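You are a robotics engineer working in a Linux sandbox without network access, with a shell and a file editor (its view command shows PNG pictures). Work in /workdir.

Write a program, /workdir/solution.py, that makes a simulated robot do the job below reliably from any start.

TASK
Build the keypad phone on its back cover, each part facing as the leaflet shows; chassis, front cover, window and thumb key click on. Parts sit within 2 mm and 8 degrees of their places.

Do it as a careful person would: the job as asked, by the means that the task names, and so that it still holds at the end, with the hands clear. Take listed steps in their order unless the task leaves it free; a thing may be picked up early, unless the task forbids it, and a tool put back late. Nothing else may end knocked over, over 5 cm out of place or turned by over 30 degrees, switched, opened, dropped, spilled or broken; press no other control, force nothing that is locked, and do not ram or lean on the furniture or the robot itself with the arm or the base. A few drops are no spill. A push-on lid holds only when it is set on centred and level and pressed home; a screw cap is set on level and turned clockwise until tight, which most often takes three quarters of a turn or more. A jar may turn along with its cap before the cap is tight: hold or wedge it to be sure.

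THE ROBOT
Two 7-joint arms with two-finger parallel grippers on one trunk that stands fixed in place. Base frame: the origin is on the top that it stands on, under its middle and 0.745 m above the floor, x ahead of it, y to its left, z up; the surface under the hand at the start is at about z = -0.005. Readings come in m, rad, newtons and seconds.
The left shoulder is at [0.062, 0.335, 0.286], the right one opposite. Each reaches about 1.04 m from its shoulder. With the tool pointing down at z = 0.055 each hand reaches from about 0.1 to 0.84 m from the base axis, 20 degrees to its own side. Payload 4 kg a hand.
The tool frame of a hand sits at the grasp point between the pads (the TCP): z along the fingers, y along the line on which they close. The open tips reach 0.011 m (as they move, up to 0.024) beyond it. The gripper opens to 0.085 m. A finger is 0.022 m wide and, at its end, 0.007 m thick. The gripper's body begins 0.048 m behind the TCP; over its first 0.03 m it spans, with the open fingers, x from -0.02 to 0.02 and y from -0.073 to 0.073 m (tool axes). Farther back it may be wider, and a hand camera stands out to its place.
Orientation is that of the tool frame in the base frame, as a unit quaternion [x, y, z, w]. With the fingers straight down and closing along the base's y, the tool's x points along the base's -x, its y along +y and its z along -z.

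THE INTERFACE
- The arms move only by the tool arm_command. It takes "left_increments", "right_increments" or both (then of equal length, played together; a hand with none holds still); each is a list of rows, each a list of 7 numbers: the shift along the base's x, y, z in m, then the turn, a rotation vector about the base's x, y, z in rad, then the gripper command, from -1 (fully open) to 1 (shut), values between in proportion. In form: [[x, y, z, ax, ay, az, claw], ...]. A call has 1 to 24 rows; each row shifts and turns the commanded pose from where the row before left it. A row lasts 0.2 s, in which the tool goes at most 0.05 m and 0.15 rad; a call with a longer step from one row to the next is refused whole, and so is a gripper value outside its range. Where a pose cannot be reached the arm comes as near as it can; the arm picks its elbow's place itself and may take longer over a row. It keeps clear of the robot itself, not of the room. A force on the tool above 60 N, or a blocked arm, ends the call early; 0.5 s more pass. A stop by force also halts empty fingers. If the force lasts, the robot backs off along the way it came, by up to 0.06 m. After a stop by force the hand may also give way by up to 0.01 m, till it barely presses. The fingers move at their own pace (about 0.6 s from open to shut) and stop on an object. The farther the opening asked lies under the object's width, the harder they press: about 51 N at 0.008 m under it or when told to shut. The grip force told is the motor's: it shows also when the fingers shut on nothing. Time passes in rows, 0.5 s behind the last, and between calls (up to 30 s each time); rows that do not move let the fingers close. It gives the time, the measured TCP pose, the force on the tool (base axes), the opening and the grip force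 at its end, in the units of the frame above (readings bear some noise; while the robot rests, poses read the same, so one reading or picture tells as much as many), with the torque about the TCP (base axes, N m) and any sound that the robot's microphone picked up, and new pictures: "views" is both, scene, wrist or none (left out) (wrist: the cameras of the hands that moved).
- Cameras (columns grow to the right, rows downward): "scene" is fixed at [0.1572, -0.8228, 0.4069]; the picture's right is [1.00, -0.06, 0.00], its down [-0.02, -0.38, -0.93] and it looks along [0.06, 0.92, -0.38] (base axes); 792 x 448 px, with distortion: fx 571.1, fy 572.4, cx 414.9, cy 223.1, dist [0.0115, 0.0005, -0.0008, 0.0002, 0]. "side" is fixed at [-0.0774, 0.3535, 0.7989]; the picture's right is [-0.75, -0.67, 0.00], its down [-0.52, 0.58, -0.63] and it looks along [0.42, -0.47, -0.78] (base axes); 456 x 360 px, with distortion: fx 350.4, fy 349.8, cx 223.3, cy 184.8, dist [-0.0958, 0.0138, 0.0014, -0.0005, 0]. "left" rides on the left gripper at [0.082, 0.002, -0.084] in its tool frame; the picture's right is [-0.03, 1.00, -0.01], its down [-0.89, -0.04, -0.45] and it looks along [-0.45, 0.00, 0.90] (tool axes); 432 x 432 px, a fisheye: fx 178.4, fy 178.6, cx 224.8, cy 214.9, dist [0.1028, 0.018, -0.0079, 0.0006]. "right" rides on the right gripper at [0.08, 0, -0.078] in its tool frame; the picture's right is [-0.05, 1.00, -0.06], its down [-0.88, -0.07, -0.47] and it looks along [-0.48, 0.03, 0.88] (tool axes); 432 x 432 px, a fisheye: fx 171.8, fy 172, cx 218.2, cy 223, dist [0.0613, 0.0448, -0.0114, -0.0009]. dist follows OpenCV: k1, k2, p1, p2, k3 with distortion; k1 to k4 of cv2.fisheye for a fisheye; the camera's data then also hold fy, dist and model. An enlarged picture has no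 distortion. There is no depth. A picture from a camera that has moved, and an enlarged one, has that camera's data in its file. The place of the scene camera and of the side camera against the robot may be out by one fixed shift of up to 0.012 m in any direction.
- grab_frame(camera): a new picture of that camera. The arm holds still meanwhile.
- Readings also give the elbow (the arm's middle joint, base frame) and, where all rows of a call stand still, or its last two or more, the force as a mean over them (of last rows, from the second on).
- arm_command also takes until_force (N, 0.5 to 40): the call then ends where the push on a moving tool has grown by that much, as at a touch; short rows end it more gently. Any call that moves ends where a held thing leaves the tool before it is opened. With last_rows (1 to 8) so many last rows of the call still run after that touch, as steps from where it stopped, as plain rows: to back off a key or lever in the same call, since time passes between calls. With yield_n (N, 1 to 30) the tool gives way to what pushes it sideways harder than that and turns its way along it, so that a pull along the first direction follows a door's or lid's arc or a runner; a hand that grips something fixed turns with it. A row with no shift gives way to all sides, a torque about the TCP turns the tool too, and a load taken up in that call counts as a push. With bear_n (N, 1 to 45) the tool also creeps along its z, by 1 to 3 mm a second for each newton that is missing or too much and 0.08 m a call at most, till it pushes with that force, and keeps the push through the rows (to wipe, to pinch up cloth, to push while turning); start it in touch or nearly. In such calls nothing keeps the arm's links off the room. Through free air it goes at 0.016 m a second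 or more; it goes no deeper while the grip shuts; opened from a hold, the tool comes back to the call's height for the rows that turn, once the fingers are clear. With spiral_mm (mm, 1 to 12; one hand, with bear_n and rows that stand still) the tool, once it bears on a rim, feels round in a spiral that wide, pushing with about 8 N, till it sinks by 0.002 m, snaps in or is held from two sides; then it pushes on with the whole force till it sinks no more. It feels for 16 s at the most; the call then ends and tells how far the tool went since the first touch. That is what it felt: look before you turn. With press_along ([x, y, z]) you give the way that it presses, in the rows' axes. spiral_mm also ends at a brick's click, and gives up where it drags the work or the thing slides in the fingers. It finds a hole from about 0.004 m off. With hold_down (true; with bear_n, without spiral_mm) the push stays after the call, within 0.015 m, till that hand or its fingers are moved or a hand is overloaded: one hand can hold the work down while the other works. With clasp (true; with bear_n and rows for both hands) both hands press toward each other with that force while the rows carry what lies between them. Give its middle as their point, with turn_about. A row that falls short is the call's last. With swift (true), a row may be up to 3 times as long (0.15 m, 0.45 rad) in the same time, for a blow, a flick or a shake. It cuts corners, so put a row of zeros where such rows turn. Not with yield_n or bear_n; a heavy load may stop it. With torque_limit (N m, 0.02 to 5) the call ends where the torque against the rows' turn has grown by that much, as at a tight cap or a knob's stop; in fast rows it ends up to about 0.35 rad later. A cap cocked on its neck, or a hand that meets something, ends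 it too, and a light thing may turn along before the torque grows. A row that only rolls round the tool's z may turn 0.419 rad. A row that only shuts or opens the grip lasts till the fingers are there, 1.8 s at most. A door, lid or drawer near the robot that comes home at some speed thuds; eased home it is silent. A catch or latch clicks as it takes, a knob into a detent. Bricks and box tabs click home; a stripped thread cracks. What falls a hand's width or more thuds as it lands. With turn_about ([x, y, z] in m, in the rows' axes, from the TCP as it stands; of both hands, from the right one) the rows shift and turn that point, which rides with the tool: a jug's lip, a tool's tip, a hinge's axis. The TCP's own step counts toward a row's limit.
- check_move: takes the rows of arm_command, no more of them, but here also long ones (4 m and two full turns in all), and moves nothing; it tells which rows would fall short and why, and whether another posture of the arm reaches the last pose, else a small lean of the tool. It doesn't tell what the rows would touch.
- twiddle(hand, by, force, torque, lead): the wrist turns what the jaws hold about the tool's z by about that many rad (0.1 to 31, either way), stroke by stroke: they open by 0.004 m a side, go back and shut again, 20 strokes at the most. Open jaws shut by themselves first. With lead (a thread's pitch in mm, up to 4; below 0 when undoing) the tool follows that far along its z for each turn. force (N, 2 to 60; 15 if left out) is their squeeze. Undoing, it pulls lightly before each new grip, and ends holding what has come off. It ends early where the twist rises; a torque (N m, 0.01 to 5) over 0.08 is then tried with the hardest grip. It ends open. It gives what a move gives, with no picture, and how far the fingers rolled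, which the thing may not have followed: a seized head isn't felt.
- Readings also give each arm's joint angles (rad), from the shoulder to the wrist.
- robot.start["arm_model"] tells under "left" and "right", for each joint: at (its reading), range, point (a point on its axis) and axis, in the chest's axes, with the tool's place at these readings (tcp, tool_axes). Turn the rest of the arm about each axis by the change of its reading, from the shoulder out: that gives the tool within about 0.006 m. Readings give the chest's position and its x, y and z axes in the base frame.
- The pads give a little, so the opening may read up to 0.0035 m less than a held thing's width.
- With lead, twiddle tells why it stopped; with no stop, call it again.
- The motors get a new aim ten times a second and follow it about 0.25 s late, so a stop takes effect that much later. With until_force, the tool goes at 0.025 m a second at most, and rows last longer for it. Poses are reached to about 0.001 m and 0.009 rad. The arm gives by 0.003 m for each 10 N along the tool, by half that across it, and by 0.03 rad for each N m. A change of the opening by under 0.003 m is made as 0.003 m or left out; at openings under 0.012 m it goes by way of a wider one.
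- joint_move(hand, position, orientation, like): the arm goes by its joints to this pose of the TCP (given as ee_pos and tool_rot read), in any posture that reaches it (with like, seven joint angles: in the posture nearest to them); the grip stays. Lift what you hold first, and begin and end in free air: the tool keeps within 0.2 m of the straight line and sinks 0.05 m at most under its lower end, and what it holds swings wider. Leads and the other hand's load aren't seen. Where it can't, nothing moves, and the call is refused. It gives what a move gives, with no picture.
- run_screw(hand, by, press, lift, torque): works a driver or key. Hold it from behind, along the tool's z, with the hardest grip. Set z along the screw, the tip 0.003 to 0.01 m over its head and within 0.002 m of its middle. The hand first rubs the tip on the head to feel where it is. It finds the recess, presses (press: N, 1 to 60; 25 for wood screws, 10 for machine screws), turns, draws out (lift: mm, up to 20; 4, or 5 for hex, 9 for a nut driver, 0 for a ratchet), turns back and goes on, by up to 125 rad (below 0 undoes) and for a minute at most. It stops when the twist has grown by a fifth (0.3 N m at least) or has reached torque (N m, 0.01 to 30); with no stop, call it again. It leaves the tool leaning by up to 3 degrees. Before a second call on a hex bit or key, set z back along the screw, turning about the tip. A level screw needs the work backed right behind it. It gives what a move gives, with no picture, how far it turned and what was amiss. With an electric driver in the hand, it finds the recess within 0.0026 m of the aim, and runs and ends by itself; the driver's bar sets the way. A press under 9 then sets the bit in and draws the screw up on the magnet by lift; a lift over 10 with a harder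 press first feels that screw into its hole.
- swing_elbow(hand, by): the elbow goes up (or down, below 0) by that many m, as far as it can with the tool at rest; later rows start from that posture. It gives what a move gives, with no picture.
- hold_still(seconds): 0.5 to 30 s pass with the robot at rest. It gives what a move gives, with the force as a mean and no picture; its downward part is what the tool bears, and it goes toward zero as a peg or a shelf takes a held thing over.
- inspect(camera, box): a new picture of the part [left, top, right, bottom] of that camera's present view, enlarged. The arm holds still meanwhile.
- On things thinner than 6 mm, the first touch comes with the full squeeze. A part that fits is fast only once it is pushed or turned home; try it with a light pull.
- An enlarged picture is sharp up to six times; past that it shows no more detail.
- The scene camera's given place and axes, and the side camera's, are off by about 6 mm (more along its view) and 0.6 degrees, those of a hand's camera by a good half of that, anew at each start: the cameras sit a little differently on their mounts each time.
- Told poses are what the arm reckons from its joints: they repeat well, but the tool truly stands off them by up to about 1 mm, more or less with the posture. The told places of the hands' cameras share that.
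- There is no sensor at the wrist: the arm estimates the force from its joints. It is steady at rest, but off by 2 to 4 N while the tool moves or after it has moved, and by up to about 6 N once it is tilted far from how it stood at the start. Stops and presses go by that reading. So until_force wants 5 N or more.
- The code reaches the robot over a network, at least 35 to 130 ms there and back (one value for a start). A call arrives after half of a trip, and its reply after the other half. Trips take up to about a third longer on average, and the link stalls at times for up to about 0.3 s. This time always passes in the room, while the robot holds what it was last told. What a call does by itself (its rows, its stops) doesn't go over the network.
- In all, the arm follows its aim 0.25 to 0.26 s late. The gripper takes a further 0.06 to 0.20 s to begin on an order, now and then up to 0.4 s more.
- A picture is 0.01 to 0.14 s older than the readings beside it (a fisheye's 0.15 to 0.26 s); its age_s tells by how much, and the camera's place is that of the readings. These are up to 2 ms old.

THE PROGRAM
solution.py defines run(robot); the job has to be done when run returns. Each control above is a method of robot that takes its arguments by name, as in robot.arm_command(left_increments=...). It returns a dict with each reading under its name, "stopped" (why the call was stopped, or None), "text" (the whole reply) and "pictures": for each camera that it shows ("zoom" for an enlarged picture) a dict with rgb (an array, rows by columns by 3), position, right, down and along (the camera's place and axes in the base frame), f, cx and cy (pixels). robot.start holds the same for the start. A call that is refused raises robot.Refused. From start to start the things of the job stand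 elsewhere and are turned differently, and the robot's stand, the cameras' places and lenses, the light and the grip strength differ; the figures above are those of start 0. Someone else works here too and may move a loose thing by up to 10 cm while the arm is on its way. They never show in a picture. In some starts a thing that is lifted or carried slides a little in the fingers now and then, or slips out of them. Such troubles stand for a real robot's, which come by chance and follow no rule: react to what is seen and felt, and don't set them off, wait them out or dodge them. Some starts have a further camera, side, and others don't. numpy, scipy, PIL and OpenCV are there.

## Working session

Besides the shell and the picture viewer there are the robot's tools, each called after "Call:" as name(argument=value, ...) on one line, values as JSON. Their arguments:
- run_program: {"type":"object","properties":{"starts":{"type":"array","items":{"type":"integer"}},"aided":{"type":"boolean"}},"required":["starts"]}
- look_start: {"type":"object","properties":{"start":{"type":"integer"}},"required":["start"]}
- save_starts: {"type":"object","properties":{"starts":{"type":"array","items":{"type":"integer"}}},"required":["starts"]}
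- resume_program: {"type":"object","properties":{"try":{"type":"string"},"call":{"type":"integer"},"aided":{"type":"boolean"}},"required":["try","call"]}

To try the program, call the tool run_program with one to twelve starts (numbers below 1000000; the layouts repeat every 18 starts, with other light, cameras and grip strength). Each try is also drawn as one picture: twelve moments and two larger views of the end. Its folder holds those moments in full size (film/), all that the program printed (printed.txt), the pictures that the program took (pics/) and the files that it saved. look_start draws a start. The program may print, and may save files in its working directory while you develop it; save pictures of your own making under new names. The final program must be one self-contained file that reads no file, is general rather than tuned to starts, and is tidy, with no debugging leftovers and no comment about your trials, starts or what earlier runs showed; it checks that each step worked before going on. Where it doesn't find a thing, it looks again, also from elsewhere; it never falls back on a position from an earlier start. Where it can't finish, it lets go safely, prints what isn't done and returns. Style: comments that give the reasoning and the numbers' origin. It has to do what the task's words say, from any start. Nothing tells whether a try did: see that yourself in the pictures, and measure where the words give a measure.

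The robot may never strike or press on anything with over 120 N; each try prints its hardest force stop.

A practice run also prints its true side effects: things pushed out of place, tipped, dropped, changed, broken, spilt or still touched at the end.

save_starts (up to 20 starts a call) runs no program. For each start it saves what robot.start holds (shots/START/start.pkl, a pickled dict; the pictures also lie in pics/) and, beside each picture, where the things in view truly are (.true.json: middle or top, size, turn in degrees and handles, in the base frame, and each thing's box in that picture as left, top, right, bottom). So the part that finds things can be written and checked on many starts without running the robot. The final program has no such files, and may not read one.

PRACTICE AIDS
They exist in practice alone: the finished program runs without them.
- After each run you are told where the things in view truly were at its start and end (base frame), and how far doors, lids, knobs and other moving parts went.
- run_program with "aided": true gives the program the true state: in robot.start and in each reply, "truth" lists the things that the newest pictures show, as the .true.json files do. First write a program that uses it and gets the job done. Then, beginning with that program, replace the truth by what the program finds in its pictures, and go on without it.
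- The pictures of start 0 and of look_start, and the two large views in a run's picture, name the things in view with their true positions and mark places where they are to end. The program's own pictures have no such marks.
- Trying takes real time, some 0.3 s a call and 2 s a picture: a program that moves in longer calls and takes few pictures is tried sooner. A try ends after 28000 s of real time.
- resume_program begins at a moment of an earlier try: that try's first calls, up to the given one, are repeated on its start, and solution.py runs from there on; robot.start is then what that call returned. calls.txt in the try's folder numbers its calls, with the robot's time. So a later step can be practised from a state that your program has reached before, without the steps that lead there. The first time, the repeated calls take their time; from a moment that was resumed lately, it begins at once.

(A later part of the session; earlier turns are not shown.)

```bash
cd /workdir && cat > /tmp/a.py <<'E'
import json,pickle,glob
for s in range(18):
    T={}
    for f in glob.glob(f'shots/{s}/pics/*.true.json'):
        for t in json.load(open(f))['things']: T[t['name']]=t
    d=pickle.load(open(f'shots/{s}/start.pkl','rb'))
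    print('== start',s, d['left_ee_pos'], d['right_ee_pos'], list(d['pictures']), d['pictures']['scene']['position'])
    for n in sorted(T):
        t=T[n]; print('  %-22s'%n,t['centre'],t['size'],t['yaw'],t['tilt'],t['foot_top_z'], [k for k in t if k not in('name','centre','size','yaw','tilt','foot_top_z','box')])
print({k:(v if k!='pictures' else {a:{c:(e if c!='rgb' else e.shape) for c,e in b.items()} for a,b in v.items()}) for k,v in d.items()})
E
python3 /tmp/a.py
```

```text
== start 0 [0.5392, 0.0628, 0.3381] [0.4503, -0.3037, 0.3069] ['scene', 'right', 'left', 'side'] [ 0.1572 -0.8228  0.4069]
  back cover             [0.24, -0.067, 0.002] [0.053, 0.121, 0.008] -94.0 0 [-0.001, 0.006] []
  buzzer motor           [0.29, -0.174, 0.002] [0.012, 0.012, 0.006] -114.0 0 [-0.001, 0.005] []
  camera module          [0.346, 0.167, 0.009] [0.012, 0.012, 0.007] -94.0 0 [0.006, 0.013] []
  chassis                [0.23, 0.051, 0.006] [0.053, 0.121, 0.014] -109.0 0 [-0.001, 0.012] []
  earpiece               [0.304, -0.143, 0.002] [0.014, 0.009, 0.006] -92.0 0 [-0.001, 0.005] []
  front cover            [0.248, 0.179, 0.004] [0.053, 0.121, 0.011] -137.0 0 [-0.001, 0.01] []
  keypad                 [0.257, -0.247, 0.011] [0.041, 0.041, 0.01] -81.0 0 [0.006, 0.015] []
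  keypad phone leaflet   [0.482, -0.152, 0.12] [0.396, 0.182, 0.25] -94.0 0 [-0.005, 0.245] []
  loudspeaker            [0.342, 0.109, 0.009] [0.02, 0.02, 0.007] -95.0 0 [0.006, 0.013] []
  main board             [0.205, -0.177, 0.008] [0.045, 0.094, 0.005] -84.0 0 [0.006, 0.011] []
  phone battery          [0.357, 0.039, 0.01] [0.037, 0.055, 0.008] -106.0 0 [0.006, 0.013] []
  screen module          [0.159, -0.251, 0.008] [0.039, 0.041, 0.004] -90.0 0 [0.006, 0.01] []
  screen window          [0.159, -0.323, 0.007] [0.041, 0.043, 0.003] -104.0 0 [0.006, 0.008] []
  thumb key              [0.261, -0.306, 0.001] [0.013, 0.013, 0.005] -5.0 0 [-0.001, 0.004] []
== start 1 [0.3994, 0.2275, 0.3022] [0.4486, -0.1007, 0.3074] ['scene', 'right', 'left', 'side'] [ 0.4043 -0.6662  0.3305]
  back cover             [0.271, 0.069, 0.001] [0.053, 0.12, 0.008] -90.0 0 [-0.003, 0.005] []
  buzzer motor           [0.362, 0.013, 0.0] [0.012, 0.012, 0.006] -105.0 0 [-0.003, 0.003] []
  camera module          [0.359, 0.309, 0.008] [0.012, 0.012, 0.007] -90.0 0 [0.004, 0.011] []
  chassis                [0.237, 0.315, 0.004] [0.053, 0.12, 0.014] 100.0 0 [-0.003, 0.011] []
  earpiece               [0.344, -0.135, 0.0] [0.014, 0.009, 0.006] -79.0 0 [-0.003, 0.003] []
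  front cover            [0.249, 0.183, 0.003] [0.053, 0.12, 0.011] -72.0 0 [-0.003, 0.008] []
  green round plug       [0.28, 0.512, -0.001] [0.011, 0.011, 0.046] -180.0 90 [-0.007, 0.004] []
  keypad                 [0.29, -0.119, 0.009] [0.041, 0.041, 0.009] -90.0 0 [0.004, 0.014] []
  keypad phone leaflet   [0.523, -0.023, 0.117] [0.392, 0.18, 0.248] -92.0 0 [-0.007, 0.241] []
  loudspeaker            [0.342, 0.231, 0.001] [0.02, 0.02, 0.007] -89.0 0 [-0.003, 0.004] []
  main board             [0.247, -0.048, 0.007] [0.045, 0.094, 0.005] -96.0 0 [0.004, 0.01] []
  phone battery          [0.358, 0.182, 0.008] [0.037, 0.055, 0.008] -93.0 0 [0.004, 0.012] []
  screen module          [0.218, -0.129, 0.006] [0.039, 0.041, 0.004] -78.0 0 [0.004, 0.009] []
  screen window          [0.216, -0.191, 0.006] [0.041, 0.043, 0.003] -90.0 0 [0.004, 0.007] []
  thumb key              [0.342, -0.167, 0.0] [0.013, 0.013, 0.005] -76.0 0 [-0.003, 0.002] []
== start 2 [0.4251, 0.1749, 0.2492] [0.4421, -0.1262, 0.3056] ['scene', 'right', 'left', 'side'] [-0.0801 -0.3442  0.8469]
  back cover             [0.281, 0.013, 0.003] [0.05, 0.114, 0.007] -96.0 0 [-0.001, 0.007] []
  blue small plug        [0.283, 0.49, 0.0] [0.013, 0.008, 0.044] -157.0 90 [-0.004, 0.004] []
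  buzzer motor           [0.355, -0.092, 0.009] [0.012, 0.012, 0.006] -96.0 0 [0.006, 0.012] []
  camera module          [0.388, 0.23, 0.01] [0.012, 0.012, 0.007] -96.0 0 [0.006, 0.013] []
  chassis                [0.254, 0.319, 0.004] [0.05, 0.114, 0.013] 127.0 2 [-0.005, 0.013] []
  earpiece               [0.35, -0.145, 0.009] [0.014, 0.009, 0.006] -96.0 0 [0.006, 0.012] []
  front cover            [0.294, 0.095, 0.005] [0.05, 0.114, 0.011] -108.0 0 [-0.001, 0.01] []
  green round plug       [0.338, 0.452, 0.001] [0.011, 0.011, 0.046] 174.0 90 [-0.004, 0.007] []
  keypad                 [0.289, -0.18, 0.011] [0.039, 0.039, 0.009] -93.0 0 [0.006, 0.015] []
  keypad phone leaflet   [0.521, -0.13, 0.125] [0.41, 0.188, 0.259] -95.0 0 [-0.004, 0.254] []
  loudspeaker            [0.379, 0.153, 0.003] [0.019, 0.019, 0.007] -97.0 0 [-0.001, 0.006] []
  main board             [0.249, -0.093, 0.009] [0.043, 0.089, 0.005] -98.0 0 [0.006, 0.011] []
  phone battery          [0.322, 0.18, 0.003] [0.035, 0.052, 0.007] -111.0 0 [-0.001, 0.007] []
  screen module          [0.203, -0.157, 0.008] [0.037, 0.039, 0.004] -118.0 0 [0.006, 0.01] []
  screen window          [0.211, -0.227, 0.007] [0.039, 0.041, 0.003] -101.0 0 [0.006, 0.009] []
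  thumb key              [0.256, -0.215, 0.002] [0.012, 0.012, 0.005] -24.0 0 [-0.001, 0.004] []
== start 3 [0.4527, 0.0804, 0.298] [0.5527, -0.3419, 0.2616] ['scene', 'right', 'left', 'side'] [0.3747 0.7087 0.6405]
  back cover             [0.232, -0.046, 0.006] [0.052, 0.117, 0.007] -93.0 0 [0.003, 0.01] []
  buzzer motor           [0.314, -0.15, 0.013] [0.012, 0.012, 0.006] -93.0 0 [0.01, 0.016] []
  camera module          [0.309, -0.259, 0.013] [0.012, 0.012, 0.007] -93.0 0 [0.01, 0.017] []
  chassis                [0.204, 0.112, 0.009] [0.052, 0.117, 0.013] -114.0 0 [0.003, 0.016] []
  earpiece               [0.312, -0.205, 0.013] [0.014, 0.009, 0.006] -93.0 0 [0.01, 0.016] []
  front cover            [0.205, 0.221, 0.008] [0.052, 0.117, 0.011] 41.0 0 [0.003, 0.014] []
  keypad                 [0.241, -0.231, 0.014] [0.04, 0.04, 0.009] -93.0 0 [0.01, 0.019] []
  keypad phone leaflet   [0.52, -0.02, 0.13] [0.417, 0.191, 0.263] -95.0 0 [-0.001, 0.262] []
  loudspeaker            [0.322, 0.14, 0.006] [0.02, 0.02, 0.007] -100.0 0 [0.003, 0.01] []
  main board             [0.2, -0.146, 0.012] [0.044, 0.092, 0.005] -95.0 0 [0.01, 0.015] []
  phone battery          [0.329, 0.052, 0.013] [0.036, 0.054, 0.007] -92.0 0 [0.01, 0.017] []
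  screen module          [0.166, -0.242, 0.011] [0.038, 0.04, 0.004] -92.0 20 [0.002, 0.02] []
  screen window          [0.162, -0.306, 0.011] [0.04, 0.042, 0.003] -103.0 0 [0.01, 0.012] []
  thumb key              [0.331, 0.183, 0.012] [0.012, 0.012, 0.005] -93.0 0 [0.01, 0.014] []
== start 4 [0.3948, 0.2349, 0.3346] [0.4407, -0.1301, 0.2791] ['scene', 'right', 'left', 'side'] [-0.1304 -0.374   0.7426]
  back cover             [0.304, 0.038, 0.003] [0.054, 0.123, 0.008] -84.0 0 [-0.001, 0.007] []
  blue small plug        [0.229, 0.423, -0.001] [0.013, 0.008, 0.044] 162.0 90 [-0.005, 0.003] []
  buzzer motor           [0.395, -0.058, 0.002] [0.013, 0.013, 0.006] -105.0 0 [-0.001, 0.005] []
  camera module          [0.37, 0.291, 0.01] [0.013, 0.013, 0.007] -84.0 0 [0.006, 0.014] []
  chassis                [0.24, 0.312, 0.006] [0.054, 0.123, 0.014] -104.0 0 [-0.001, 0.013] []
  earpiece               [0.393, -0.121, 0.002] [0.015, 0.009, 0.006] -100.0 0 [-0.001, 0.005] []
  front cover            [0.257, 0.176, 0.005] [0.054, 0.123, 0.011] 97.0 0 [-0.001, 0.01] []
  green round plug       [0.271, 0.479, 0.0] [0.011, 0.011, 0.046] -174.0 90 [-0.005, 0.006] []
  keypad                 [0.342, -0.153, 0.011] [0.042, 0.042, 0.01] -84.0 0 [0.006, 0.016] []
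  keypad phone leaflet   [0.548, 0.035, 0.121] [0.4, 0.183, 0.252] -87.0 0 [-0.005, 0.247] []
  loudspeaker            [0.353, 0.236, 0.003] [0.021, 0.021, 0.007] -72.0 0 [-0.001, 0.006] []
  main board             [0.287, -0.067, 0.009] [0.046, 0.096, 0.005] -76.0 0 [0.006, 0.012] []
  phone battery          [0.389, 0.164, 0.01] [0.038, 0.056, 0.008] -92.0 0 [0.006, 0.014] []
  screen module          [0.258, -0.157, 0.009] [0.04, 0.042, 0.004] -74.0 0 [0.006, 0.011] []
  screen window          [0.272, -0.241, 0.008] [0.042, 0.044, 0.003] -89.0 0 [0.006, 0.009] []
  thumb key              [0.37, -0.214, 0.002] [0.013, 0.013, 0.005] 46.0 0 [-0.001, 0.004] []
== start 5 [0.5099, 0.1873, 0.2378] [0.4378, -0.14, 0.3377] ['scene', 'right', 'left', 'side'] [ 0.4423 -0.575   0.641 ]
  back cover             [0.264, 0.022, 0.003] [0.052, 0.118, 0.008] -92.0 0 [-0.001, 0.007] []
  buzzer motor           [0.302, -0.084, 0.002] [0.012, 0.012, 0.006] -95.0 0 [-0.001, 0.005] []
  camera module          [0.36, 0.255, 0.01] [0.012, 0.012, 0.007] -92.0 0 [0.006, 0.013] []
  chassis                [0.238, 0.245, 0.006] [0.052, 0.118, 0.014] 60.0 0 [-0.001, 0.013] []
  earpiece               [0.323, -0.134, 0.002] [0.014, 0.009, 0.006] -110.0 0 [-0.001, 0.005] []
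  front cover            [0.252, 0.122, 0.005] [0.052, 0.118, 0.011] -69.0 0 [-0.001, 0.01] []
  green round plug       [0.291, 0.464, 0.001] [0.011, 0.011, 0.046] 178.0 90 [-0.005, 0.006] []
  keypad                 [0.276, -0.164, 0.011] [0.04, 0.04, 0.009] -92.0 0 [0.006, 0.016] []
  keypad phone leaflet   [0.523, -0.091, 0.124] [0.409, 0.188, 0.258] -90.0 0 [-0.005, 0.254] []
  loudspeaker            [0.358, 0.195, 0.01] [0.02, 0.02, 0.007] -92.0 0 [0.006, 0.013] []
  main board             [0.225, -0.075, 0.009] [0.044, 0.092, 0.005] -99.0 0 [0.006, 0.011] []
  phone battery          [0.356, 0.125, 0.01] [0.036, 0.054, 0.008] -92.0 0 [0.006, 0.014] []
  screen module          [0.187, -0.161, 0.008] [0.038, 0.04, 0.004] -95.0 19 [-0.001, 0.017] []
  screen window          [0.188, -0.227, 0.008] [0.04, 0.042, 0.003] -94.0 0 [0.006, 0.009] []
  thumb key              [0.322, -0.196, 0.002] [0.012, 0.012, 0.005] 14.0 0 [-0.001, 0.004] []
== start 6 [0.4495, 0.3052, 0.2899] [0.4518, -0.0865, 0.3284] ['scene', 'right', 'left', 'side'] [0.292  0.5022 0.8177]
  back cover             [0.289, 0.031, 0.002] [0.055, 0.125, 0.008] -92.0 0 [-0.002, 0.006] []
  buzzer motor           [0.37, -0.051, 0.001] [0.013, 0.013, 0.006] -68.0 0 [-0.002, 0.005] []
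  camera module          [0.392, 0.276, 0.009] [0.013, 0.013, 0.007] -92.0 0 [0.006, 0.013] []
  chassis                [0.279, 0.17, 0.005] [0.055, 0.125, 0.014] -91.0 0 [-0.002, 0.013] []
  earpiece               [0.369, -0.118, 0.001] [0.015, 0.01, 0.006] -122.0 0 [-0.002, 0.005] []
  front cover            [0.301, 0.249, 0.004] [0.055, 0.125, 0.012] -93.0 0 [-0.002, 0.01] []
  green round plug       [0.32, 0.472, 0.0] [0.011, 0.011, 0.046] 178.0 90 [-0.006, 0.005] []
  keypad                 [0.3, -0.166, 0.011] [0.042, 0.042, 0.01] -92.0 0 [0.006, 0.016] []
  keypad phone leaflet   [0.581, 0.047, 0.124] [0.41, 0.188, 0.259] -90.0 0 [-0.006, 0.253] []
  loudspeaker            [0.397, 0.23, 0.002] [0.021, 0.021, 0.007] -91.0 0 [-0.002, 0.006] []
  main board             [0.264, -0.092, 0.008] [0.047, 0.097, 0.006] -98.0 0 [0.006, 0.011] []
  phone battery          [0.388, 0.146, 0.01] [0.038, 0.057, 0.008] -92.0 0 [0.006, 0.014] []
  screen module          [0.229, -0.166, 0.008] [0.04, 0.042, 0.005] -99.0 0 [0.006, 0.01] []
  screen window          [0.23, -0.24, 0.007] [0.042, 0.045, 0.003] -107.0 0 [0.006, 0.008] []
  thumb key              [0.336, -0.115, 0.001] [0.013, 0.013, 0.005] 70.0 0 [-0.002, 0.003] []
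  wiring chart           [0.604, 0.665, 0.202] [0.395, 0.15, 0.416] -95.0 0 [-0.006, 0.41] []
== start 7 [0.4607, 0.2889, 0.2814] [0.433, -0.1548, 0.3138] ['scene', 'right', 'left', 'side'] [ 0.3892 -0.5404  0.6711]
  back cover             [0.302, 0.033, 0.003] [0.049, 0.111, 0.007] -84.0 0 [0.0, 0.007] []
  blue small plug        [0.195, 0.45, 0.0] [0.013, 0.008, 0.044] 167.0 90 [-0.004, 0.004] []
  buzzer motor           [0.394, -0.052, 0.009] [0.011, 0.011, 0.006] -84.0 0 [0.006, 0.012] []
  camera module          [0.367, 0.201, 0.01] [0.011, 0.011, 0.007] -93.0 0 [0.006, 0.013] []
  chassis                [0.276, 0.105, 0.006] [0.049, 0.111, 0.013] -75.0 0 [0.0, 0.012] []
  earpiece               [0.4, -0.103, 0.009] [0.013, 0.008, 0.006] -84.0 0 [0.006, 0.012] []
  front cover            [0.266, 0.257, 0.005] [0.049, 0.111, 0.01] 152.0 0 [0.0, 0.01] []
  green round plug       [0.266, 0.475, 0.001] [0.011, 0.011, 0.046] -174.0 90 [-0.004, 0.007] []
  keypad                 [0.34, -0.181, 0.004] [0.038, 0.038, 0.009] -89.0 0 [0.0, 0.008] []
  keypad phone leaflet   [0.542, 0.07, 0.125] [0.408, 0.187, 0.258] -85.0 0 [-0.004, 0.254] []
  loudspeaker            [0.336, 0.187, 0.003] [0.019, 0.019, 0.007] -86.0 0 [0.0, 0.006] []
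  main board             [0.305, -0.063, 0.009] [0.041, 0.086, 0.005] -77.0 0 [0.006, 0.011] []
  phone battery          [0.374, 0.14, 0.01] [0.034, 0.051, 0.007] -84.0 0 [0.006, 0.013] []
  screen module          [0.269, -0.146, 0.008] [0.036, 0.038, 0.004] -84.0 0 [0.006, 0.01] []
  screen window          [0.283, -0.206, 0.007] [0.038, 0.039, 0.002] -81.0 0 [0.006, 0.009] []
  thumb key              [0.364, -0.105, 0.002] [0.012, 0.012, 0.005] -151.0 0 [0.0, 0.004] []
== start 8 [0.4217, 0.1835, 0.3264] [0.4329, -0.1559, 0.3161] ['scene', 'right', 'left', 'side'] [ 0.0064 -0.7529  0.3028]
  back cover             [0.328, -0.027, -0.001] [0.056, 0.126, 0.008] -95.0 0 [-0.005, 0.003] []
  blue small plug        [0.331, 0.395, -0.005] [0.013, 0.008, 0.044] -175.0 90 [-0.01, -0.001] []
  buzzer motor           [0.397, -0.091, -0.002] [0.013, 0.013, 0.006] -87.0 0 [-0.005, 0.001] []
  camera module          [0.443, 0.215, 0.006] [0.013, 0.013, 0.007] -95.0 0 [0.002, 0.01] []
  chassis                [0.328, 0.103, 0.002] [0.056, 0.126, 0.014] -91.0 0 [-0.005, 0.009] []
  earpiece               [0.378, -0.162, -0.002] [0.015, 0.01, 0.006] -66.0 0 [-0.005, 0.001] []
  front cover            [0.287, 0.233, 0.001] [0.056, 0.126, 0.012] -44.0 0 [-0.005, 0.006] []
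  green round plug       [0.379, 0.412, -0.004] [0.011, 0.011, 0.046] 175.0 90 [-0.01, 0.001] []
  keypad                 [0.33, -0.223, 0.007] [0.043, 0.043, 0.01] -85.0 0 [0.002, 0.012] []
  keypad phone leaflet   [0.616, -0.085, 0.122] [0.416, 0.191, 0.263] -94.0 0 [-0.01, 0.253] []
  loudspeaker            [0.426, 0.162, 0.003] [0.021, 0.021, 0.007] -76.0 29 [-0.008, 0.013] []
  main board             [0.286, -0.149, 0.005] [0.047, 0.098, 0.006] -87.0 0 [0.002, 0.008] []
  phone battery          [0.447, 0.085, 0.006] [0.039, 0.058, 0.008] -88.0 0 [0.002, 0.01] []
  screen module          [0.254, -0.217, 0.004] [0.041, 0.043, 0.005] -95.0 0 [0.002, 0.007] []
  screen window          [0.246, -0.306, 0.004] [0.043, 0.045, 0.003] -94.0 0 [0.002, 0.005] []
  thumb key              [0.402, -0.259, 0.005] [0.013, 0.013, 0.005] -95.0 0 [0.002, 0.007] []
== start 9 [0.4501, 0.0953, 0.3194] [0.5277, -0.4244, 0.2646] ['scene', 'right', 'left', 'side'] [-0.1115  0.3699  0.8295]
  back cover             [0.325, -0.1, 0.006] [0.053, 0.12, 0.008] -87.0 0 [0.002, 0.01] []
  buzzer motor           [0.374, -0.234, 0.005] [0.012, 0.012, 0.006] -84.0 0 [0.002, 0.008] []
  camera module          [0.4, 0.143, 0.013] [0.012, 0.012, 0.007] -87.0 0 [0.009, 0.016] []
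  chassis                [0.301, 0.06, 0.009] [0.053, 0.12, 0.014] -94.0 0 [0.002, 0.016] []
  earpiece               [0.409, -0.21, 0.006] [0.014, 0.009, 0.006] -52.0 90 [0.002, 0.011] []
  front cover            [0.284, 0.248, 0.003] [0.053, 0.12, 0.011] -80.0 0 [-0.002, 0.009] []
  green round plug       [0.311, 0.342, 0.003] [0.011, 0.011, 0.046] -177.0 90 [-0.002, 0.009] []
< truncated lines 156-185 >
....058, -0.002] [0.015, 0.009, 0.006] -85.0 0 [-0.005, 0.002] []
  front cover            [0.337, 0.267, 0.001] [0.054, 0.123, 0.012] -106.0 0 [-0.005, 0.007] []
  green round plug       [0.368, 0.478, -0.003] [0.011, 0.011, 0.046] 175.0 90 [-0.009, 0.002] []
  keypad                 [0.317, -0.167, 0.007] [0.042, 0.042, 0.01] -82.0 0 [0.003, 0.012] []
  keypad phone leaflet   [0.56, -0.034, 0.122] [0.414, 0.19, 0.262] -99.0 0 [-0.009, 0.253] []
  loudspeaker            [0.423, 0.239, -0.001] [0.021, 0.021, 0.007] -82.0 0 [-0.005, 0.003] []
  main board             [0.299, -0.08, 0.005] [0.046, 0.096, 0.005] -95.0 0 [0.003, 0.008] []
  phone battery          [0.423, 0.14, 0.007] [0.038, 0.056, 0.008] -94.0 0 [0.003, 0.01] []
  screen module          [0.244, -0.234, 0.005] [0.04, 0.042, 0.004] -74.0 0 [0.003, 0.007] []
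  screen window          [0.24, -0.151, 0.004] [0.042, 0.044, 0.003] -103.0 0 [0.003, 0.005] []
  thumb key              [0.37, -0.181, -0.002] [0.013, 0.013, 0.005] -127.0 0 [-0.005, 0.0] []
== start 12 [0.3873, 0.2481, 0.3359] [0.5343, -0.098, 0.2398] ['scene', 'right', 'left', 'side'] [ 0.3199 -0.6622  0.5661]
  back cover             [0.176, 0.019, -0.002] [0.053, 0.12, 0.008] -46.0 0 [-0.005, 0.002] []
  buzzer motor           [0.272, 0.035, -0.002] [0.012, 0.012, 0.006] -60.0 0 [-0.005, 0.001] []
  camera module          [0.074, 0.252, 0.005] [0.012, 0.012, 0.007] -46.0 0 [0.002, 0.009] []
  chassis                [0.029, 0.183, 0.001] [0.053, 0.12, 0.014] -35.0 0 [-0.005, 0.008] []
  earpiece               [0.298, 0.007, -0.002] [0.014, 0.009, 0.006] -46.0 0 [-0.005, 0.001] []
  front cover            [0.1, 0.087, 0.0] [0.053, 0.12, 0.011] -52.0 0 [-0.005, 0.006] []
  keypad                 [0.329, -0.102, 0.006] [0.041, 0.041, 0.009] -46.0 0 [0.002, 0.011] []
  keypad phone leaflet   [0.409, 0.177, 0.132] [0.447, 0.205, 0.282] -44.0 0 [-0.009, 0.273] []
  loudspeaker            [0.138, 0.197, -0.002] [0.02, 0.02, 0.007] -33.0 0 [-0.005, 0.002] []
  main board             [0.254, -0.073, 0.004] [0.045, 0.093, 0.005] -59.0 0 [0.002, 0.007] []
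  phone battery          [0.173, 0.164, 0.005] [0.036, 0.055, 0.008] -44.0 0 [0.002, 0.009] []
  screen module          [0.277, -0.138, 0.003] [0.039, 0.041, 0.004] -43.0 17 [-0.006, 0.011] []
  screen window          [0.312, -0.212, 0.003] [0.041, 0.043, 0.003] -48.0 0 [0.002, 0.004] []
  thumb key              [0.368, -0.035, -0.003] [0.013, 0.013, 0.005] 70.0 0 [-0.005, -0.001] []
== start 13 [0.4388, 0.1379, 0.2499] [0.4841, -0.2476, 0.2857] ['scene', 'right', 'left', 'side'] [ 0.1415 -0.4672  0.8913]
  back cover             [0.203, 0.005, 0.004] [0.053, 0.119, 0.008] -96.0 0 [0.0, 0.008] []
  buzzer motor           [0.264, -0.064, 0.003] [0.012, 0.012, 0.006] -110.0 0 [0.0, 0.006] []
  camera module          [0.314, 0.233, 0.011] [0.012, 0.012, 0.007] -96.0 0 [0.007, 0.015] []
  chassis                [0.213, 0.309, 0.006] [0.053, 0.119, 0.014] 146.0 3 [-0.004, 0.016] []
  earpiece               [0.253, -0.181, 0.003] [0.014, 0.009, 0.006] -71.0 0 [0.0, 0.006] []
  front cover            [0.176, 0.088, 0.006] [0.053, 0.119, 0.011] -103.0 0 [0.0, 0.012] []
  green round plug       [0.258, 0.444, 0.002] [0.011, 0.011, 0.046] 174.0 90 [-0.004, 0.007] []
  keypad                 [0.209, -0.176, 0.012] [0.04, 0.04, 0.009] -103.0 0 [0.007, 0.017] []
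  keypad phone leaflet   [0.476, 0.02, 0.119] [0.388, 0.178, 0.245] -90.0 0 [-0.004, 0.242] []
  loudspeaker            [0.175, 0.18, 0.004] [0.02, 0.02, 0.007] -67.0 0 [0.0, 0.007] []
  main board             [0.159, -0.105, 0.01] [0.045, 0.093, 0.005] -90.0 0 [0.007, 0.013] []
  phone battery          [0.293, 0.098, 0.011] [0.036, 0.055, 0.008] -91.0 0 [0.007, 0.015] []
  screen module          [0.132, -0.25, 0.01] [0.038, 0.04, 0.004] -93.0 0 [0.007, 0.012] []
  screen window          [0.14, -0.177, 0.009] [0.04, 0.042, 0.003] -88.0 0 [0.007, 0.01] []
  thumb key              [0.257, -0.252, 0.003] [0.013, 0.013, 0.005] 4.0 0 [0.0, 0.005] []
== start 14 [0.43, 0.1632, 0.2685] [0.4817, -0.3255, 0.2905] ['scene', 'right', 'left', 'side'] [-0.0792  0.354   0.8467]
  back cover             [0.283, -0.028, 0.008] [0.052, 0.117, 0.007] -89.0 0 [0.004, 0.011] []
  blue small plug        [0.242, 0.398, 0.004] [0.013, 0.008, 0.044] -131.0 90 [0.0, 0.008] []
  buzzer motor           [0.372, -0.126, 0.014] [0.012, 0.012, 0.006] -89.0 0 [0.011, 0.017] []
  camera module          [0.366, 0.206, 0.014] [0.012, 0.012, 0.007] -89.0 0 [0.011, 0.018] []
  chassis                [0.237, 0.228, 0.011] [0.052, 0.117, 0.013] 83.0 0 [0.004, 0.017] []
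  earpiece               [0.373, -0.181, 0.014] [0.014, 0.009, 0.006] -89.0 0 [0.011, 0.017] []
  front cover            [0.281, 0.112, 0.009] [0.052, 0.117, 0.011] 178.0 0 [0.004, 0.015] []
  green round plug       [0.288, 0.415, 0.005] [0.011, 0.011, 0.046] -179.0 90 [0.0, 0.011] []
  keypad                 [0.308, -0.192, 0.014] [0.04, 0.04, 0.009] -94.0 15 [0.004, 0.024] []
  keypad phone leaflet   [0.533, 0.047, 0.13] [0.413, 0.189, 0.261] -87.0 0 [0.0, 0.26] []
  loudspeaker            [0.366, 0.174, 0.007] [0.02, 0.02, 0.007] -82.0 0 [0.004, 0.011] []
  main board             [0.256, -0.14, 0.013] [0.044, 0.091, 0.005] -79.0 0 [0.011, 0.016] []
  phone battery          [0.364, 0.088, 0.014] [0.036, 0.054, 0.007] -95.0 0 [0.011, 0.018] []
  screen module          [0.24, -0.22, 0.013] [0.038, 0.04, 0.004] -101.0 0 [0.011, 0.015] []
  screen window          [0.248, -0.281, 0.012] [0.04, 0.042, 0.003] -91.0 18 [0.004, 0.02] []
  thumb key              [0.3, -0.271, 0.006] [0.012, 0.012, 0.005] -87.0 0 [0.004, 0.009] []
== start 15 [0.4186, 0.1908, 0.3289] [0.429, -0.1656, 0.2605] ['scene', 'right', 'left', 'side'] [ 0.2557 -0.5782  0.632 ]
  back cover             [0.231, 0.035, 0.007] [0.052, 0.117, 0.007] -93.0 0 [0.004, 0.011] []
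  buzzer motor           [0.313, -0.069, 0.014] [0.012, 0.012, 0.006] -93.0 0 [0.011, 0.016] []
  camera module          [0.33, 0.263, 0.014] [0.012, 0.012, 0.007] -93.0 0 [0.011, 0.017] []
  chassis                [0.203, 0.279, 0.01] [0.052, 0.117, 0.013] 84.0 0 [0.004, 0.017] []
  earpiece               [0.31, -0.123, 0.014] [0.014, 0.009, 0.006] -93.0 0 [0.011, 0.016] []
  front cover            [0.213, 0.148, 0.009] [0.052, 0.117, 0.011] 70.0 0 [0.004, 0.015] []
  keypad                 [0.252, -0.152, 0.015] [0.04, 0.04, 0.009] -109.0 0 [0.011, 0.02] []
  keypad phone leaflet   [0.516, 0.018, 0.126] [0.401, 0.184, 0.253] -97.0 0 [0.0, 0.253] []
  loudspeaker            [0.279, 0.205, 0.007] [0.02, 0.02, 0.007] -85.0 0 [0.004, 0.011] []
  main board             [0.198, -0.081, 0.013] [0.044, 0.091, 0.005] -75.0 0 [0.011, 0.016] []
  phone battery          [0.32, 0.138, 0.014] [0.036, 0.054, 0.007] -86.0 0 [0.011, 0.018] []
  screen module          [0.167, -0.148, 0.013] [0.038, 0.04, 0.004] -84.0 0 [0.011, 0.015] []
  screen window          [0.165, -0.215, 0.012] [0.04, 0.042, 0.003] -103.0 0 [0.011, 0.013] []
  thumb key              [0.304, -0.21, 0.006] [0.012, 0.012, 0.005] -26.0 0 [0.004, 0.008] []
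== start 16 [0.4469, 0.1086, 0.2402] [0.4746, -0.2653, 0.2652] ['scene', 'right', 'left', 'side'] [0.1879 1.045  0.773 ]
  back cover             [0.298, -0.008, 0.002] [0.051, 0.116, 0.007] -97.0 0 [-0.002, 0.006] []
  blue small plug        [0.295, 0.398, -0.001] [0.013, 0.008, 0.044] 131.0 90 [-0.005, 0.003] []
  buzzer motor           [0.372, -0.116, 0.008] [0.012, 0.012, 0.006] -97.0 0 [0.005, 0.011] []
  camera module          [0.412, 0.211, 0.009] [0.012, 0.012, 0.007] -97.0 0 [0.005, 0.012] []
  chassis                [0.287, 0.293, 0.004] [0.051, 0.116, 0.013] 139.0 3 [-0.006, 0.013] []
  earpiece               [0.365, -0.169, 0.008] [0.014, 0.009, 0.006] -97.0 0 [0.005, 0.011] []
  front cover            [0.292, 0.087, 0.004] [0.051, 0.116, 0.011] 68.0 0 [-0.002, 0.009] []
  green round plug       [0.363, 0.43, 0.0] [0.011, 0.011, 0.046] 173.0 90 [-0.005, 0.006] []
  keypad                 [0.293, -0.174, 0.009] [0.039, 0.039, 0.009] -97.0 20 [-0.002, 0.02] []
  keypad phone leaflet   [0.554, 0.009, 0.136] [0.448, 0.206, 0.283] -96.0 0 [-0.005, 0.278] []
  loudspeaker            [0.362, 0.209, 0.002] [0.02, 0.02, 0.007] -100.0 0 [-0.002, 0.005] []
  main board             [0.233, -0.116, 0.008] [0.043, 0.09, 0.005] -80.0 0 [0.005, 0.01] []
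  phone battery          [0.407, 0.091, 0.009] [0.035, 0.053, 0.007] -80.0 0 [0.005, 0.013] []
  screen module          [0.215, -0.186, 0.007] [0.037, 0.039, 0.004] -94.0 0 [0.005, 0.01] []
  screen window          [0.22, -0.254, 0.007] [0.039, 0.041, 0.003] -103.0 0 [0.005, 0.008] []
  thumb key              [0.334, -0.242, 0.001] [0.012, 0.012, 0.005] -150.0 0 [-0.002, 0.003] []
== start 17 [0.4114, 0.4131, 0.3407] [0.3757, -0.0123, 0.2953] ['scene', 'right', 'left', 'side'] [-0.2084 -0.3468  0.7576]
  back cover             [0.256, 0.035, 0.004] [0.05, 0.113, 0.007] -94.0 0 [0.0, 0.007] []
  buzzer motor           [0.354, 0.253, 0.01] [0.011, 0.011, 0.006] -94.0 0 [0.007, 0.012] []
  camera module          [0.331, -0.118, 0.01] [0.011, 0.011, 0.007] -94.0 0 [0.007, 0.013] []
  chassis                [0.24, 0.298, 0.006] [0.05, 0.113, 0.013] -57.0 0 [0.0, 0.013] []
  earpiece               [0.334, -0.066, 0.01] [0.013, 0.009, 0.006] -82.0 0 [0.007, 0.012] []
  front cover            [0.258, 0.15, 0.005] [0.05, 0.113, 0.01] 132.0 0 [0.0, 0.011] []
  green round plug       [0.295, 0.476, 0.002] [0.011, 0.011, 0.046] 176.0 90 [-0.004, 0.007] []
  keypad                 [0.323, -0.16, 0.01] [0.038, 0.038, 0.009] -89.0 17 [0.0, 0.02] []
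  keypad phone leaflet   [0.535, 0.007, 0.125] [0.409, 0.187, 0.258] -92.0 0 [-0.004, 0.255] []
  loudspeaker            [0.337, 0.181, 0.003] [0.019, 0.019, 0.007] -91.0 0 [0.0, 0.007] []
  main board             [0.233, -0.059, 0.009] [0.042, 0.088, 0.005] -83.0 0 [0.007, 0.012] []
  phone battery          [0.354, 0.13, 0.01] [0.034, 0.052, 0.007] -86.0 0 [0.007, 0.014] []
  screen module          [0.195, -0.13, 0.009] [0.036, 0.038, 0.004] -92.0 0 [0.007, 0.011] []
  screen window          [0.194, -0.203, 0.008] [0.038, 0.04, 0.002] -96.0 0 [0.007, 0.009] []
  thumb key              [0.272, -0.221, 0.002] [0.012, 0.012, 0.005] 103.0 0 [0.0, 0.005] []
  wiring chart           [0.605, 0.709, 0.218] [0.42, 0.16, 0.443] -95.0 0 [-0.004, 0.439] []
{'stopped': None, 'text': 'time_s: 0.0\nleft_ee_pos: [0.4114, 0.4131, 0.3407]\nleft_tool_rot: [0.001, 1.0, 0.0, 0.0]\nleft_ft_force: [0.0, 0.0, 0.0]\nleft_wrist_torque: [0.0, 0.0, 0.0]\nleft_finger_gap: 0.085\nleft_grip_force: 0.0\nleft_joint angles: [0.389, 0.131, 0.726, 1.639, -0.089, 1.405, -2.794]\nleft_elbow: [0.1172, 0.3141, 0.7019]\nright_ee_pos: [0.3757, -0.0123, 0.2953]\nright_tool_rot: [-0.001, 1.0, -0.001, 0.0]\nright_ft_force: [0.0, 0.0, 0.0]\nright_wrist_torque: [0.0, 0.0, 0.0]\nright_finger_gap: 0.085\nright_grip_force: 0.0\nright_joint angles: [0.757, 0.349, -0.042, 1.468, 0.016, 1.325, 2.342]\nright_elbow: [0.168, -0.2349, 0.681]\nchest position: [-0.0001, -0.0, 0.2859]\nchest axes: [[1.0, 0.0, 0.0], [0.0, 1.0, 0.0], [0.0, 0.0, 1.0]]', 'time_s': 0.0, 'left_ee_pos': [0.4114, 0.4131, 0.3407], 'left_tool_rot': [0.001, 1.0, 0.0, 0.0], 'left_ft_force': [0.0, 0.0, 0.0], 'left_wrist_torque': [0.0, 0.0, 0.0], 'left_finger_gap': 0.085, 'left_grip_force': 0.0, 'left_joint angles': [0.389, 0.131, 0.726, 1.639, -0.089, 1.405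, -2.794], 'left_elbow': [0.1172, 0.3141, 0.7019], 'right_ee_pos': [0.3757, -0.0123, 0.2953], 'right_tool_rot': [-0.001, 1.0, -0.001, 0.0], 'right_ft_force': [0.0, 0.0, 0.0], 'right_wrist_torque': [0.0, 0.0, 0.0], 'right_finger_gap': 0.085, 'right_grip_force': 0.0, 'right_joint angles': [0.757, 0.349, -0.042, 1.468, 0.016, 1.325, 2.342], 'right_elbow': [0.168, -0.2349, 0.681], 'chest position': [-0.0001, -0.0, 0.2859], 'chest axes': [[1.0, 0.0, 0.0], [0.0, 1.0, 0.0], [0.0, 0.0, 1.0]], 'pictures': {'scene': {'position': array([-0.2084, -0.3468,  0.7576]), 'right': array([ 0.6878, -0.7259,  0.    ]), 'down': array([-0.4984, -0.4722, -0.727 ]), 'along': array([ 0.5278,  0.5   , -0.6866]), 'f': 487.4, 'cx': 386.3, 'cy': 224.0, 'fy': 486.6, 'dist': array([ 0.0201, -0.0087, -0.0004,  0.0004,  0.    ]), 'model': 'radial', 'age_s': 0.107, 'rgb': (448, 792, 3)}, 'right': {'position': array([ 0.2967, -0.0089,  0.3825]), 'right': array([-0.0505,  0.9986,  0.0201]), 'down': array([0.9286, 0.0395, 0.3692]), 'along': array([ 0.3678,  0.0373, -0.9292]), 'f': 160.6, 'cx': 216.8, 'cy': 210.6, 'fy': 160.8, 'dist': array([ 0.127 ,  0.0384, -0.0099,  0.0002]), 'model': 'fisheye', 'age_s': 0.217, 'rgb': (432, 432, 3)}, 'left': {'position': array([0.3337, 0.4139, 0.4219]), 'right': array([0.0833, 0.9948, 0.0585]), 'down': array([ 0.8959, -0.1005,  0.4329]), 'along': array([ 0.4365,  0.0164, -0.8996]), 'f': 178.4, 'cx': 225.3, 'cy': 205.6, 'fy': 178.6, 'dist': array([ 1.064e-01,  3.250e-02, -9.700e-03, -1.000e-04]), 'model': 'fisheye', 'age_s': 0.223, 'rgb': (432, 432, 3)}, 'side': {'position': array([0.1824, 0.7104, 0.7568]), 'right': array([-0.9606, -0.2779,  0.    ]), 'down': array([-0.2035,  0.7037, -0.6807]), 'along': array([ 0.1891, -0.6539, -0.7325]), 'f': 405.0, 'cx': 225.9, 'cy': 190.8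, 'fy': 406.1, 'dist': array([-0.0758,  0.0155,  0.0014,  0.0006,  0.    ]), 'model': 'radial', 'age_s': 0.107, 'rgb': (360, 456, 3)}}, 'arm_model': {'left': {'at': [0.38991, 0.13107, 0.72623, 1.63852, -0.08849, 1.40482, -2.79392], 'range': [[-3.05433, 3.05433], [-2.19911, 2.19911], [-3.05433, 3.05433], [0.03491, 2.53073], [-3.05433, 3.05433], [-2.04204, 2.04204], [-3.05433, 3.05433]], 'point': [[0.06, 0.33, -0.1283], [0.062, 0.335, 0.0], [0.0899, 0.3304, 0.2086], [0.1174, 0.3139, 0.4166], [0.3129, 0.3778, 0.3818], [0.4112, 0.4131, 0.3643], [0.4114, 0.4129, 0.1969]], 'axis': [[0.0, 0.0, -1.0], [0.3801, 0.9249, 0.0], [0.121, -0.0497, 0.9914], [-0.3248, 0.9418, 0.0869], [0.9277, 0.3351, -0.1646], [-0.3398, 0.9405, -0.0004], [0.0007, -0.0001, -1.0]], 'slides': [False, False, False, False, False, False, False], 'tcp': [0.4115, 0.4129, 0.0548], 'tool_axes': [[-1.0, 0.001, -0.0007], [0.001, 1.0, -0.0001], [0.0007, -0.0001, -1.0]]}, 'right': {'at': [0.75677, 0.34907, -0.04171, 1.46835, 0.01501, 1.3254, 2.34293], 'range': [[-3.05433, 3.05433], [-2.19911, 2.19911], [-3.05433, 3.05433], [0.03491, 2.53073], [-3.05433, 3.05433], [-2.04204, 2.04204], [-3.05433, 3.05433]], 'point': [[0.06, -0.33, -0.1283], [0.0637, -0.3339, 0.0], [0.1204, -0.2891, 0.1977], [0.1681, -0.2353, 0.3955], [0.3045, -0.0859, 0.3448], [0.376, -0.0121, 0.3189], [0.3758, -0.0121, 0.1515]], 'axis': [[0.0, 0.0, 1.0], [-0.6865, 0.7271, 0.0], [-0.2487, -0.2348, -0.9397], [-0.7145, 0.6995, 0.0143], [-0.676, -0.6954, 0.2438], [-0.7171, 0.697, -0.0004], [0.0004, 0.0009, 1.0]], 'slides': [False, False, False, False, False, False, False], 'tcp': [0.3757, -0.0123, 0.0094], 'tool_axes': [[-1.0, -0.001, 0.0004], [-0.001, 1.0, -0.0009], [-0.0004, -0.0009, -1.0]]}}}
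```

```bash
cd /workdir && cat > /tmp/b.py <<'E'
from PIL import Image
ims=[Image.open(f'shots/{s}/pics/000_scene.png').convert('RGB') for s in range(1,10)]
W,H=ims[0].size
M=Image.new('RGB',(W*3,H*3))
for i,im in enumerate(ims): M.paste(im,((i%3)*W,(i//3)*H))
M=M.resize((W*3*3//4,H*3*3//4))
M.save('/tmp/m.png')
E
python3 /tmp/b.py
```

```text
(no output)
```

View /tmp/m.png

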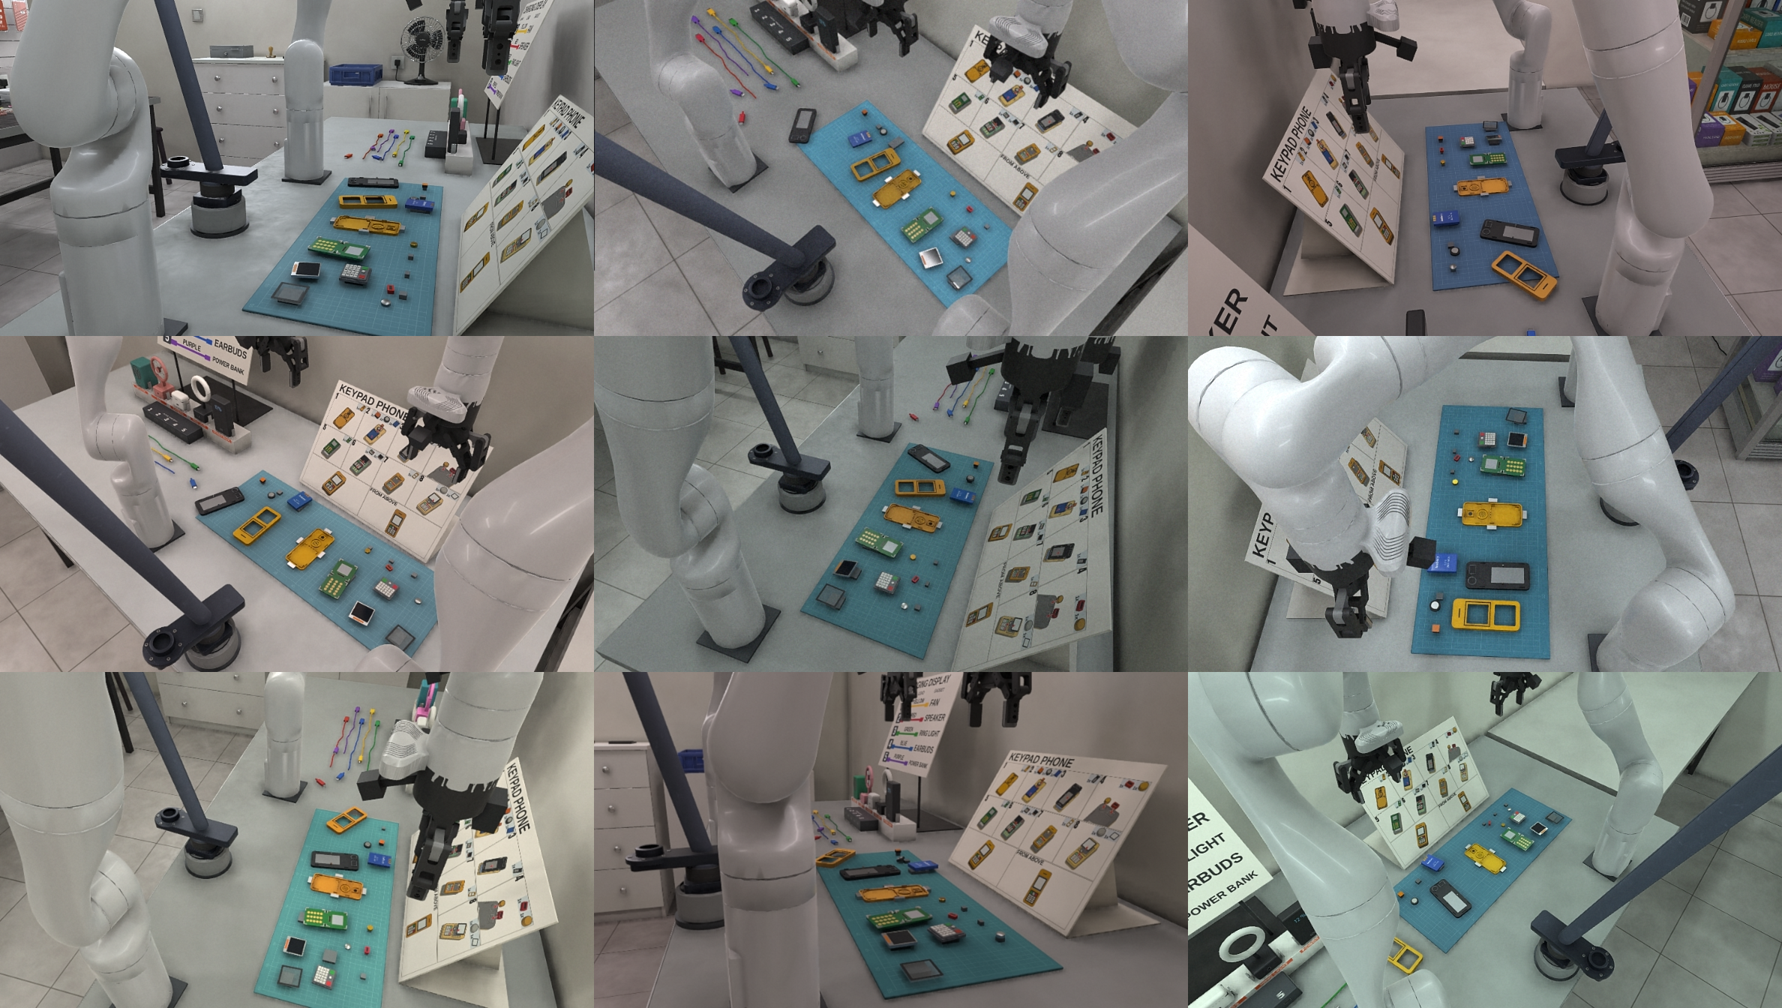

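```bash
mkdir -p /workdir/dev && cd /workdir && cat > dev/base0.py <<'E'
import numpy as np, cv2, pickle, time
from scipy.spatial.transform import Rotation as Rot
from PIL import Image
def Rz(a): return Rot.from_rotvec([0,0,a]).as_matrix()
def Ry(a): return Rot.from_rotvec([0,a,0]).as_matrix()
def Rx(a): return Rot.from_rotvec([a,0,0]).as_matrix()
DOWN=np.diag([-1.,1,-1])
class Bot:
    def __init__(s,robot):
        s.r=robot; s.last=robot.start; s.claw={'left':-1.,'right':-1.}; s.n=0
        s.truth={}
        s.note(robot.start)
    def note(s,rep):
        if 'left_ee_pos' in rep: s.last=rep
        for t in (rep.get('truth') or []) if not isinstance(rep.get('truth'),dict) else rep['truth']['things']: s.truth[t['name']]=t
        return rep
    def pose(s,h):
        return np.array(s.last[h+'_ee_pos']),Rot.from_quat(s.last[h+'_tool_rot']).as_matrix()
    def move(s,h,p=None,R=None,gap=None,step=0.045,**kw):
        p0,R0=s.pose(h)
        p=p0 if p is None else np.array(p,float); R=R0 if R is None else R
        if gap is not None: s.claw[h]=float(np.clip(1-2*gap/0.085,-1,1))
        rv=Rot.from_matrix(R@R0.T).as_rotvec()
        n=int(max(1,np.ceil(np.linalg.norm(p-p0)/step),np.ceil(np.linalg.norm(rv)/0.145)))
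        row=[*((p-p0)/n),*(rv/n),s.claw[h]]
        while n>0:
            k=min(n,24); n-=k
            rep=s.note(s.r.arm_command(**{h+'_increments':[[float(x) for x in row]]*k},**kw))
            if rep['stopped']: print('stopped',rep['stopped']); break
        return rep
    def save(s,name,pic,h=None):
        d=dict(pic)
        if h: d['tcp'],d['R']=s.pose(h)
        d['truth']=dict(s.truth)
        pickle.dump(d,open(name+'.pkl','wb'))
        Image.fromarray(np.asarray(pic['rgb'],np.uint8)).save(name+'.png')
def proj(c,P):
    P=np.atleast_2d(P)-c['position']
    x,y,z=P@c['right'],P@c['down'],P@c['along']
    if c.get('model')=='fisheye':
        r=np.hypot(x,y); th=np.arctan2(r,z); k=c['dist']
        td=th*(1+k[0]*th**2+k[1]*th**4+k[2]*th**6+k[3]*th**8)
        a,b=x/r*td,y/r*td
    else: a,b=x/z,y/z
    return np.stack([c['cx']+c['f']*a,c['cy']+c.get('fy',c['f'])*b],-1)
E
cat dev/base0.py > solution.py; cat >> solution.py <<'E'
def run(robot):
    b=Bot(robot)
    print(robot.start.get('truth'))
    print([a for a in dir(robot) if not a.startswith('_')])
    T=dict(b.truth)
    # leaflet
    L=np.array(T['keypad phone leaflet']['centre'])
    rep=b.move('right',[L[0]-0.17,L[1],0.30],Ry(-0.3)@DOWN,views='wrist')
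    print(rep['text'])
    print({k:v for k,v in rep.items() if k not in('pictures','text','truth')})
    c=rep['pictures']['right']; b.save('leaf',c,'right')
    for i,(dy,dz) in enumerate([(0,0),(.1,.06),(-.1,.06),(.1,-.05),(-.1,-.05)]):
        u,v=proj(c,L+[dz*0.6,dy,dz])[0]; w=130 if i==0 else 65
        rep=b.note(robot.inspect(camera='right',box=[int(u-w),int(v-w),int(u+w),int(v+w)]))
        if i==0: print(rep['text'],{k:(v if k!='rgb' else v.shape) for k,v in rep['pictures']['zoom'].items()},list(rep))
        b.save('leaf%d'%i,rep['pictures']['zoom'],'right')
    b.move('left',[0.33,0.35,0.33],DOWN)
    for n in ['screen window','thumb key','keypad','screen module','main board','buzzer motor','earpiece','back cover','chassis','phone battery','loudspeaker','camera module','front cover']:
        t=T[n]; P=np.array(t['centre'])
        rep=b.move('right',[min(P[0]+0.05,0.34),P[1],0.07],DOWN,views='wrist')
        c=rep['pictures']['right']; b.save('w_'+n.replace(' ','_'),c,'right')
        u,v=proj(c,P)[0]; w=max(30,max(t['size'])*0.65/0.15*175)
        rep=b.note(robot.inspect(camera='right',box=[int(u-w),int(v-w),int(u+w),int(v+w)]))
        z=rep['pictures']['zoom']; print(n,w,z['rgb'].shape,z['f'],z['cx'],z['cy'])
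        b.save('z_'+n.replace(' ','_'),z,'right')
E
```

```text
(no output)
```

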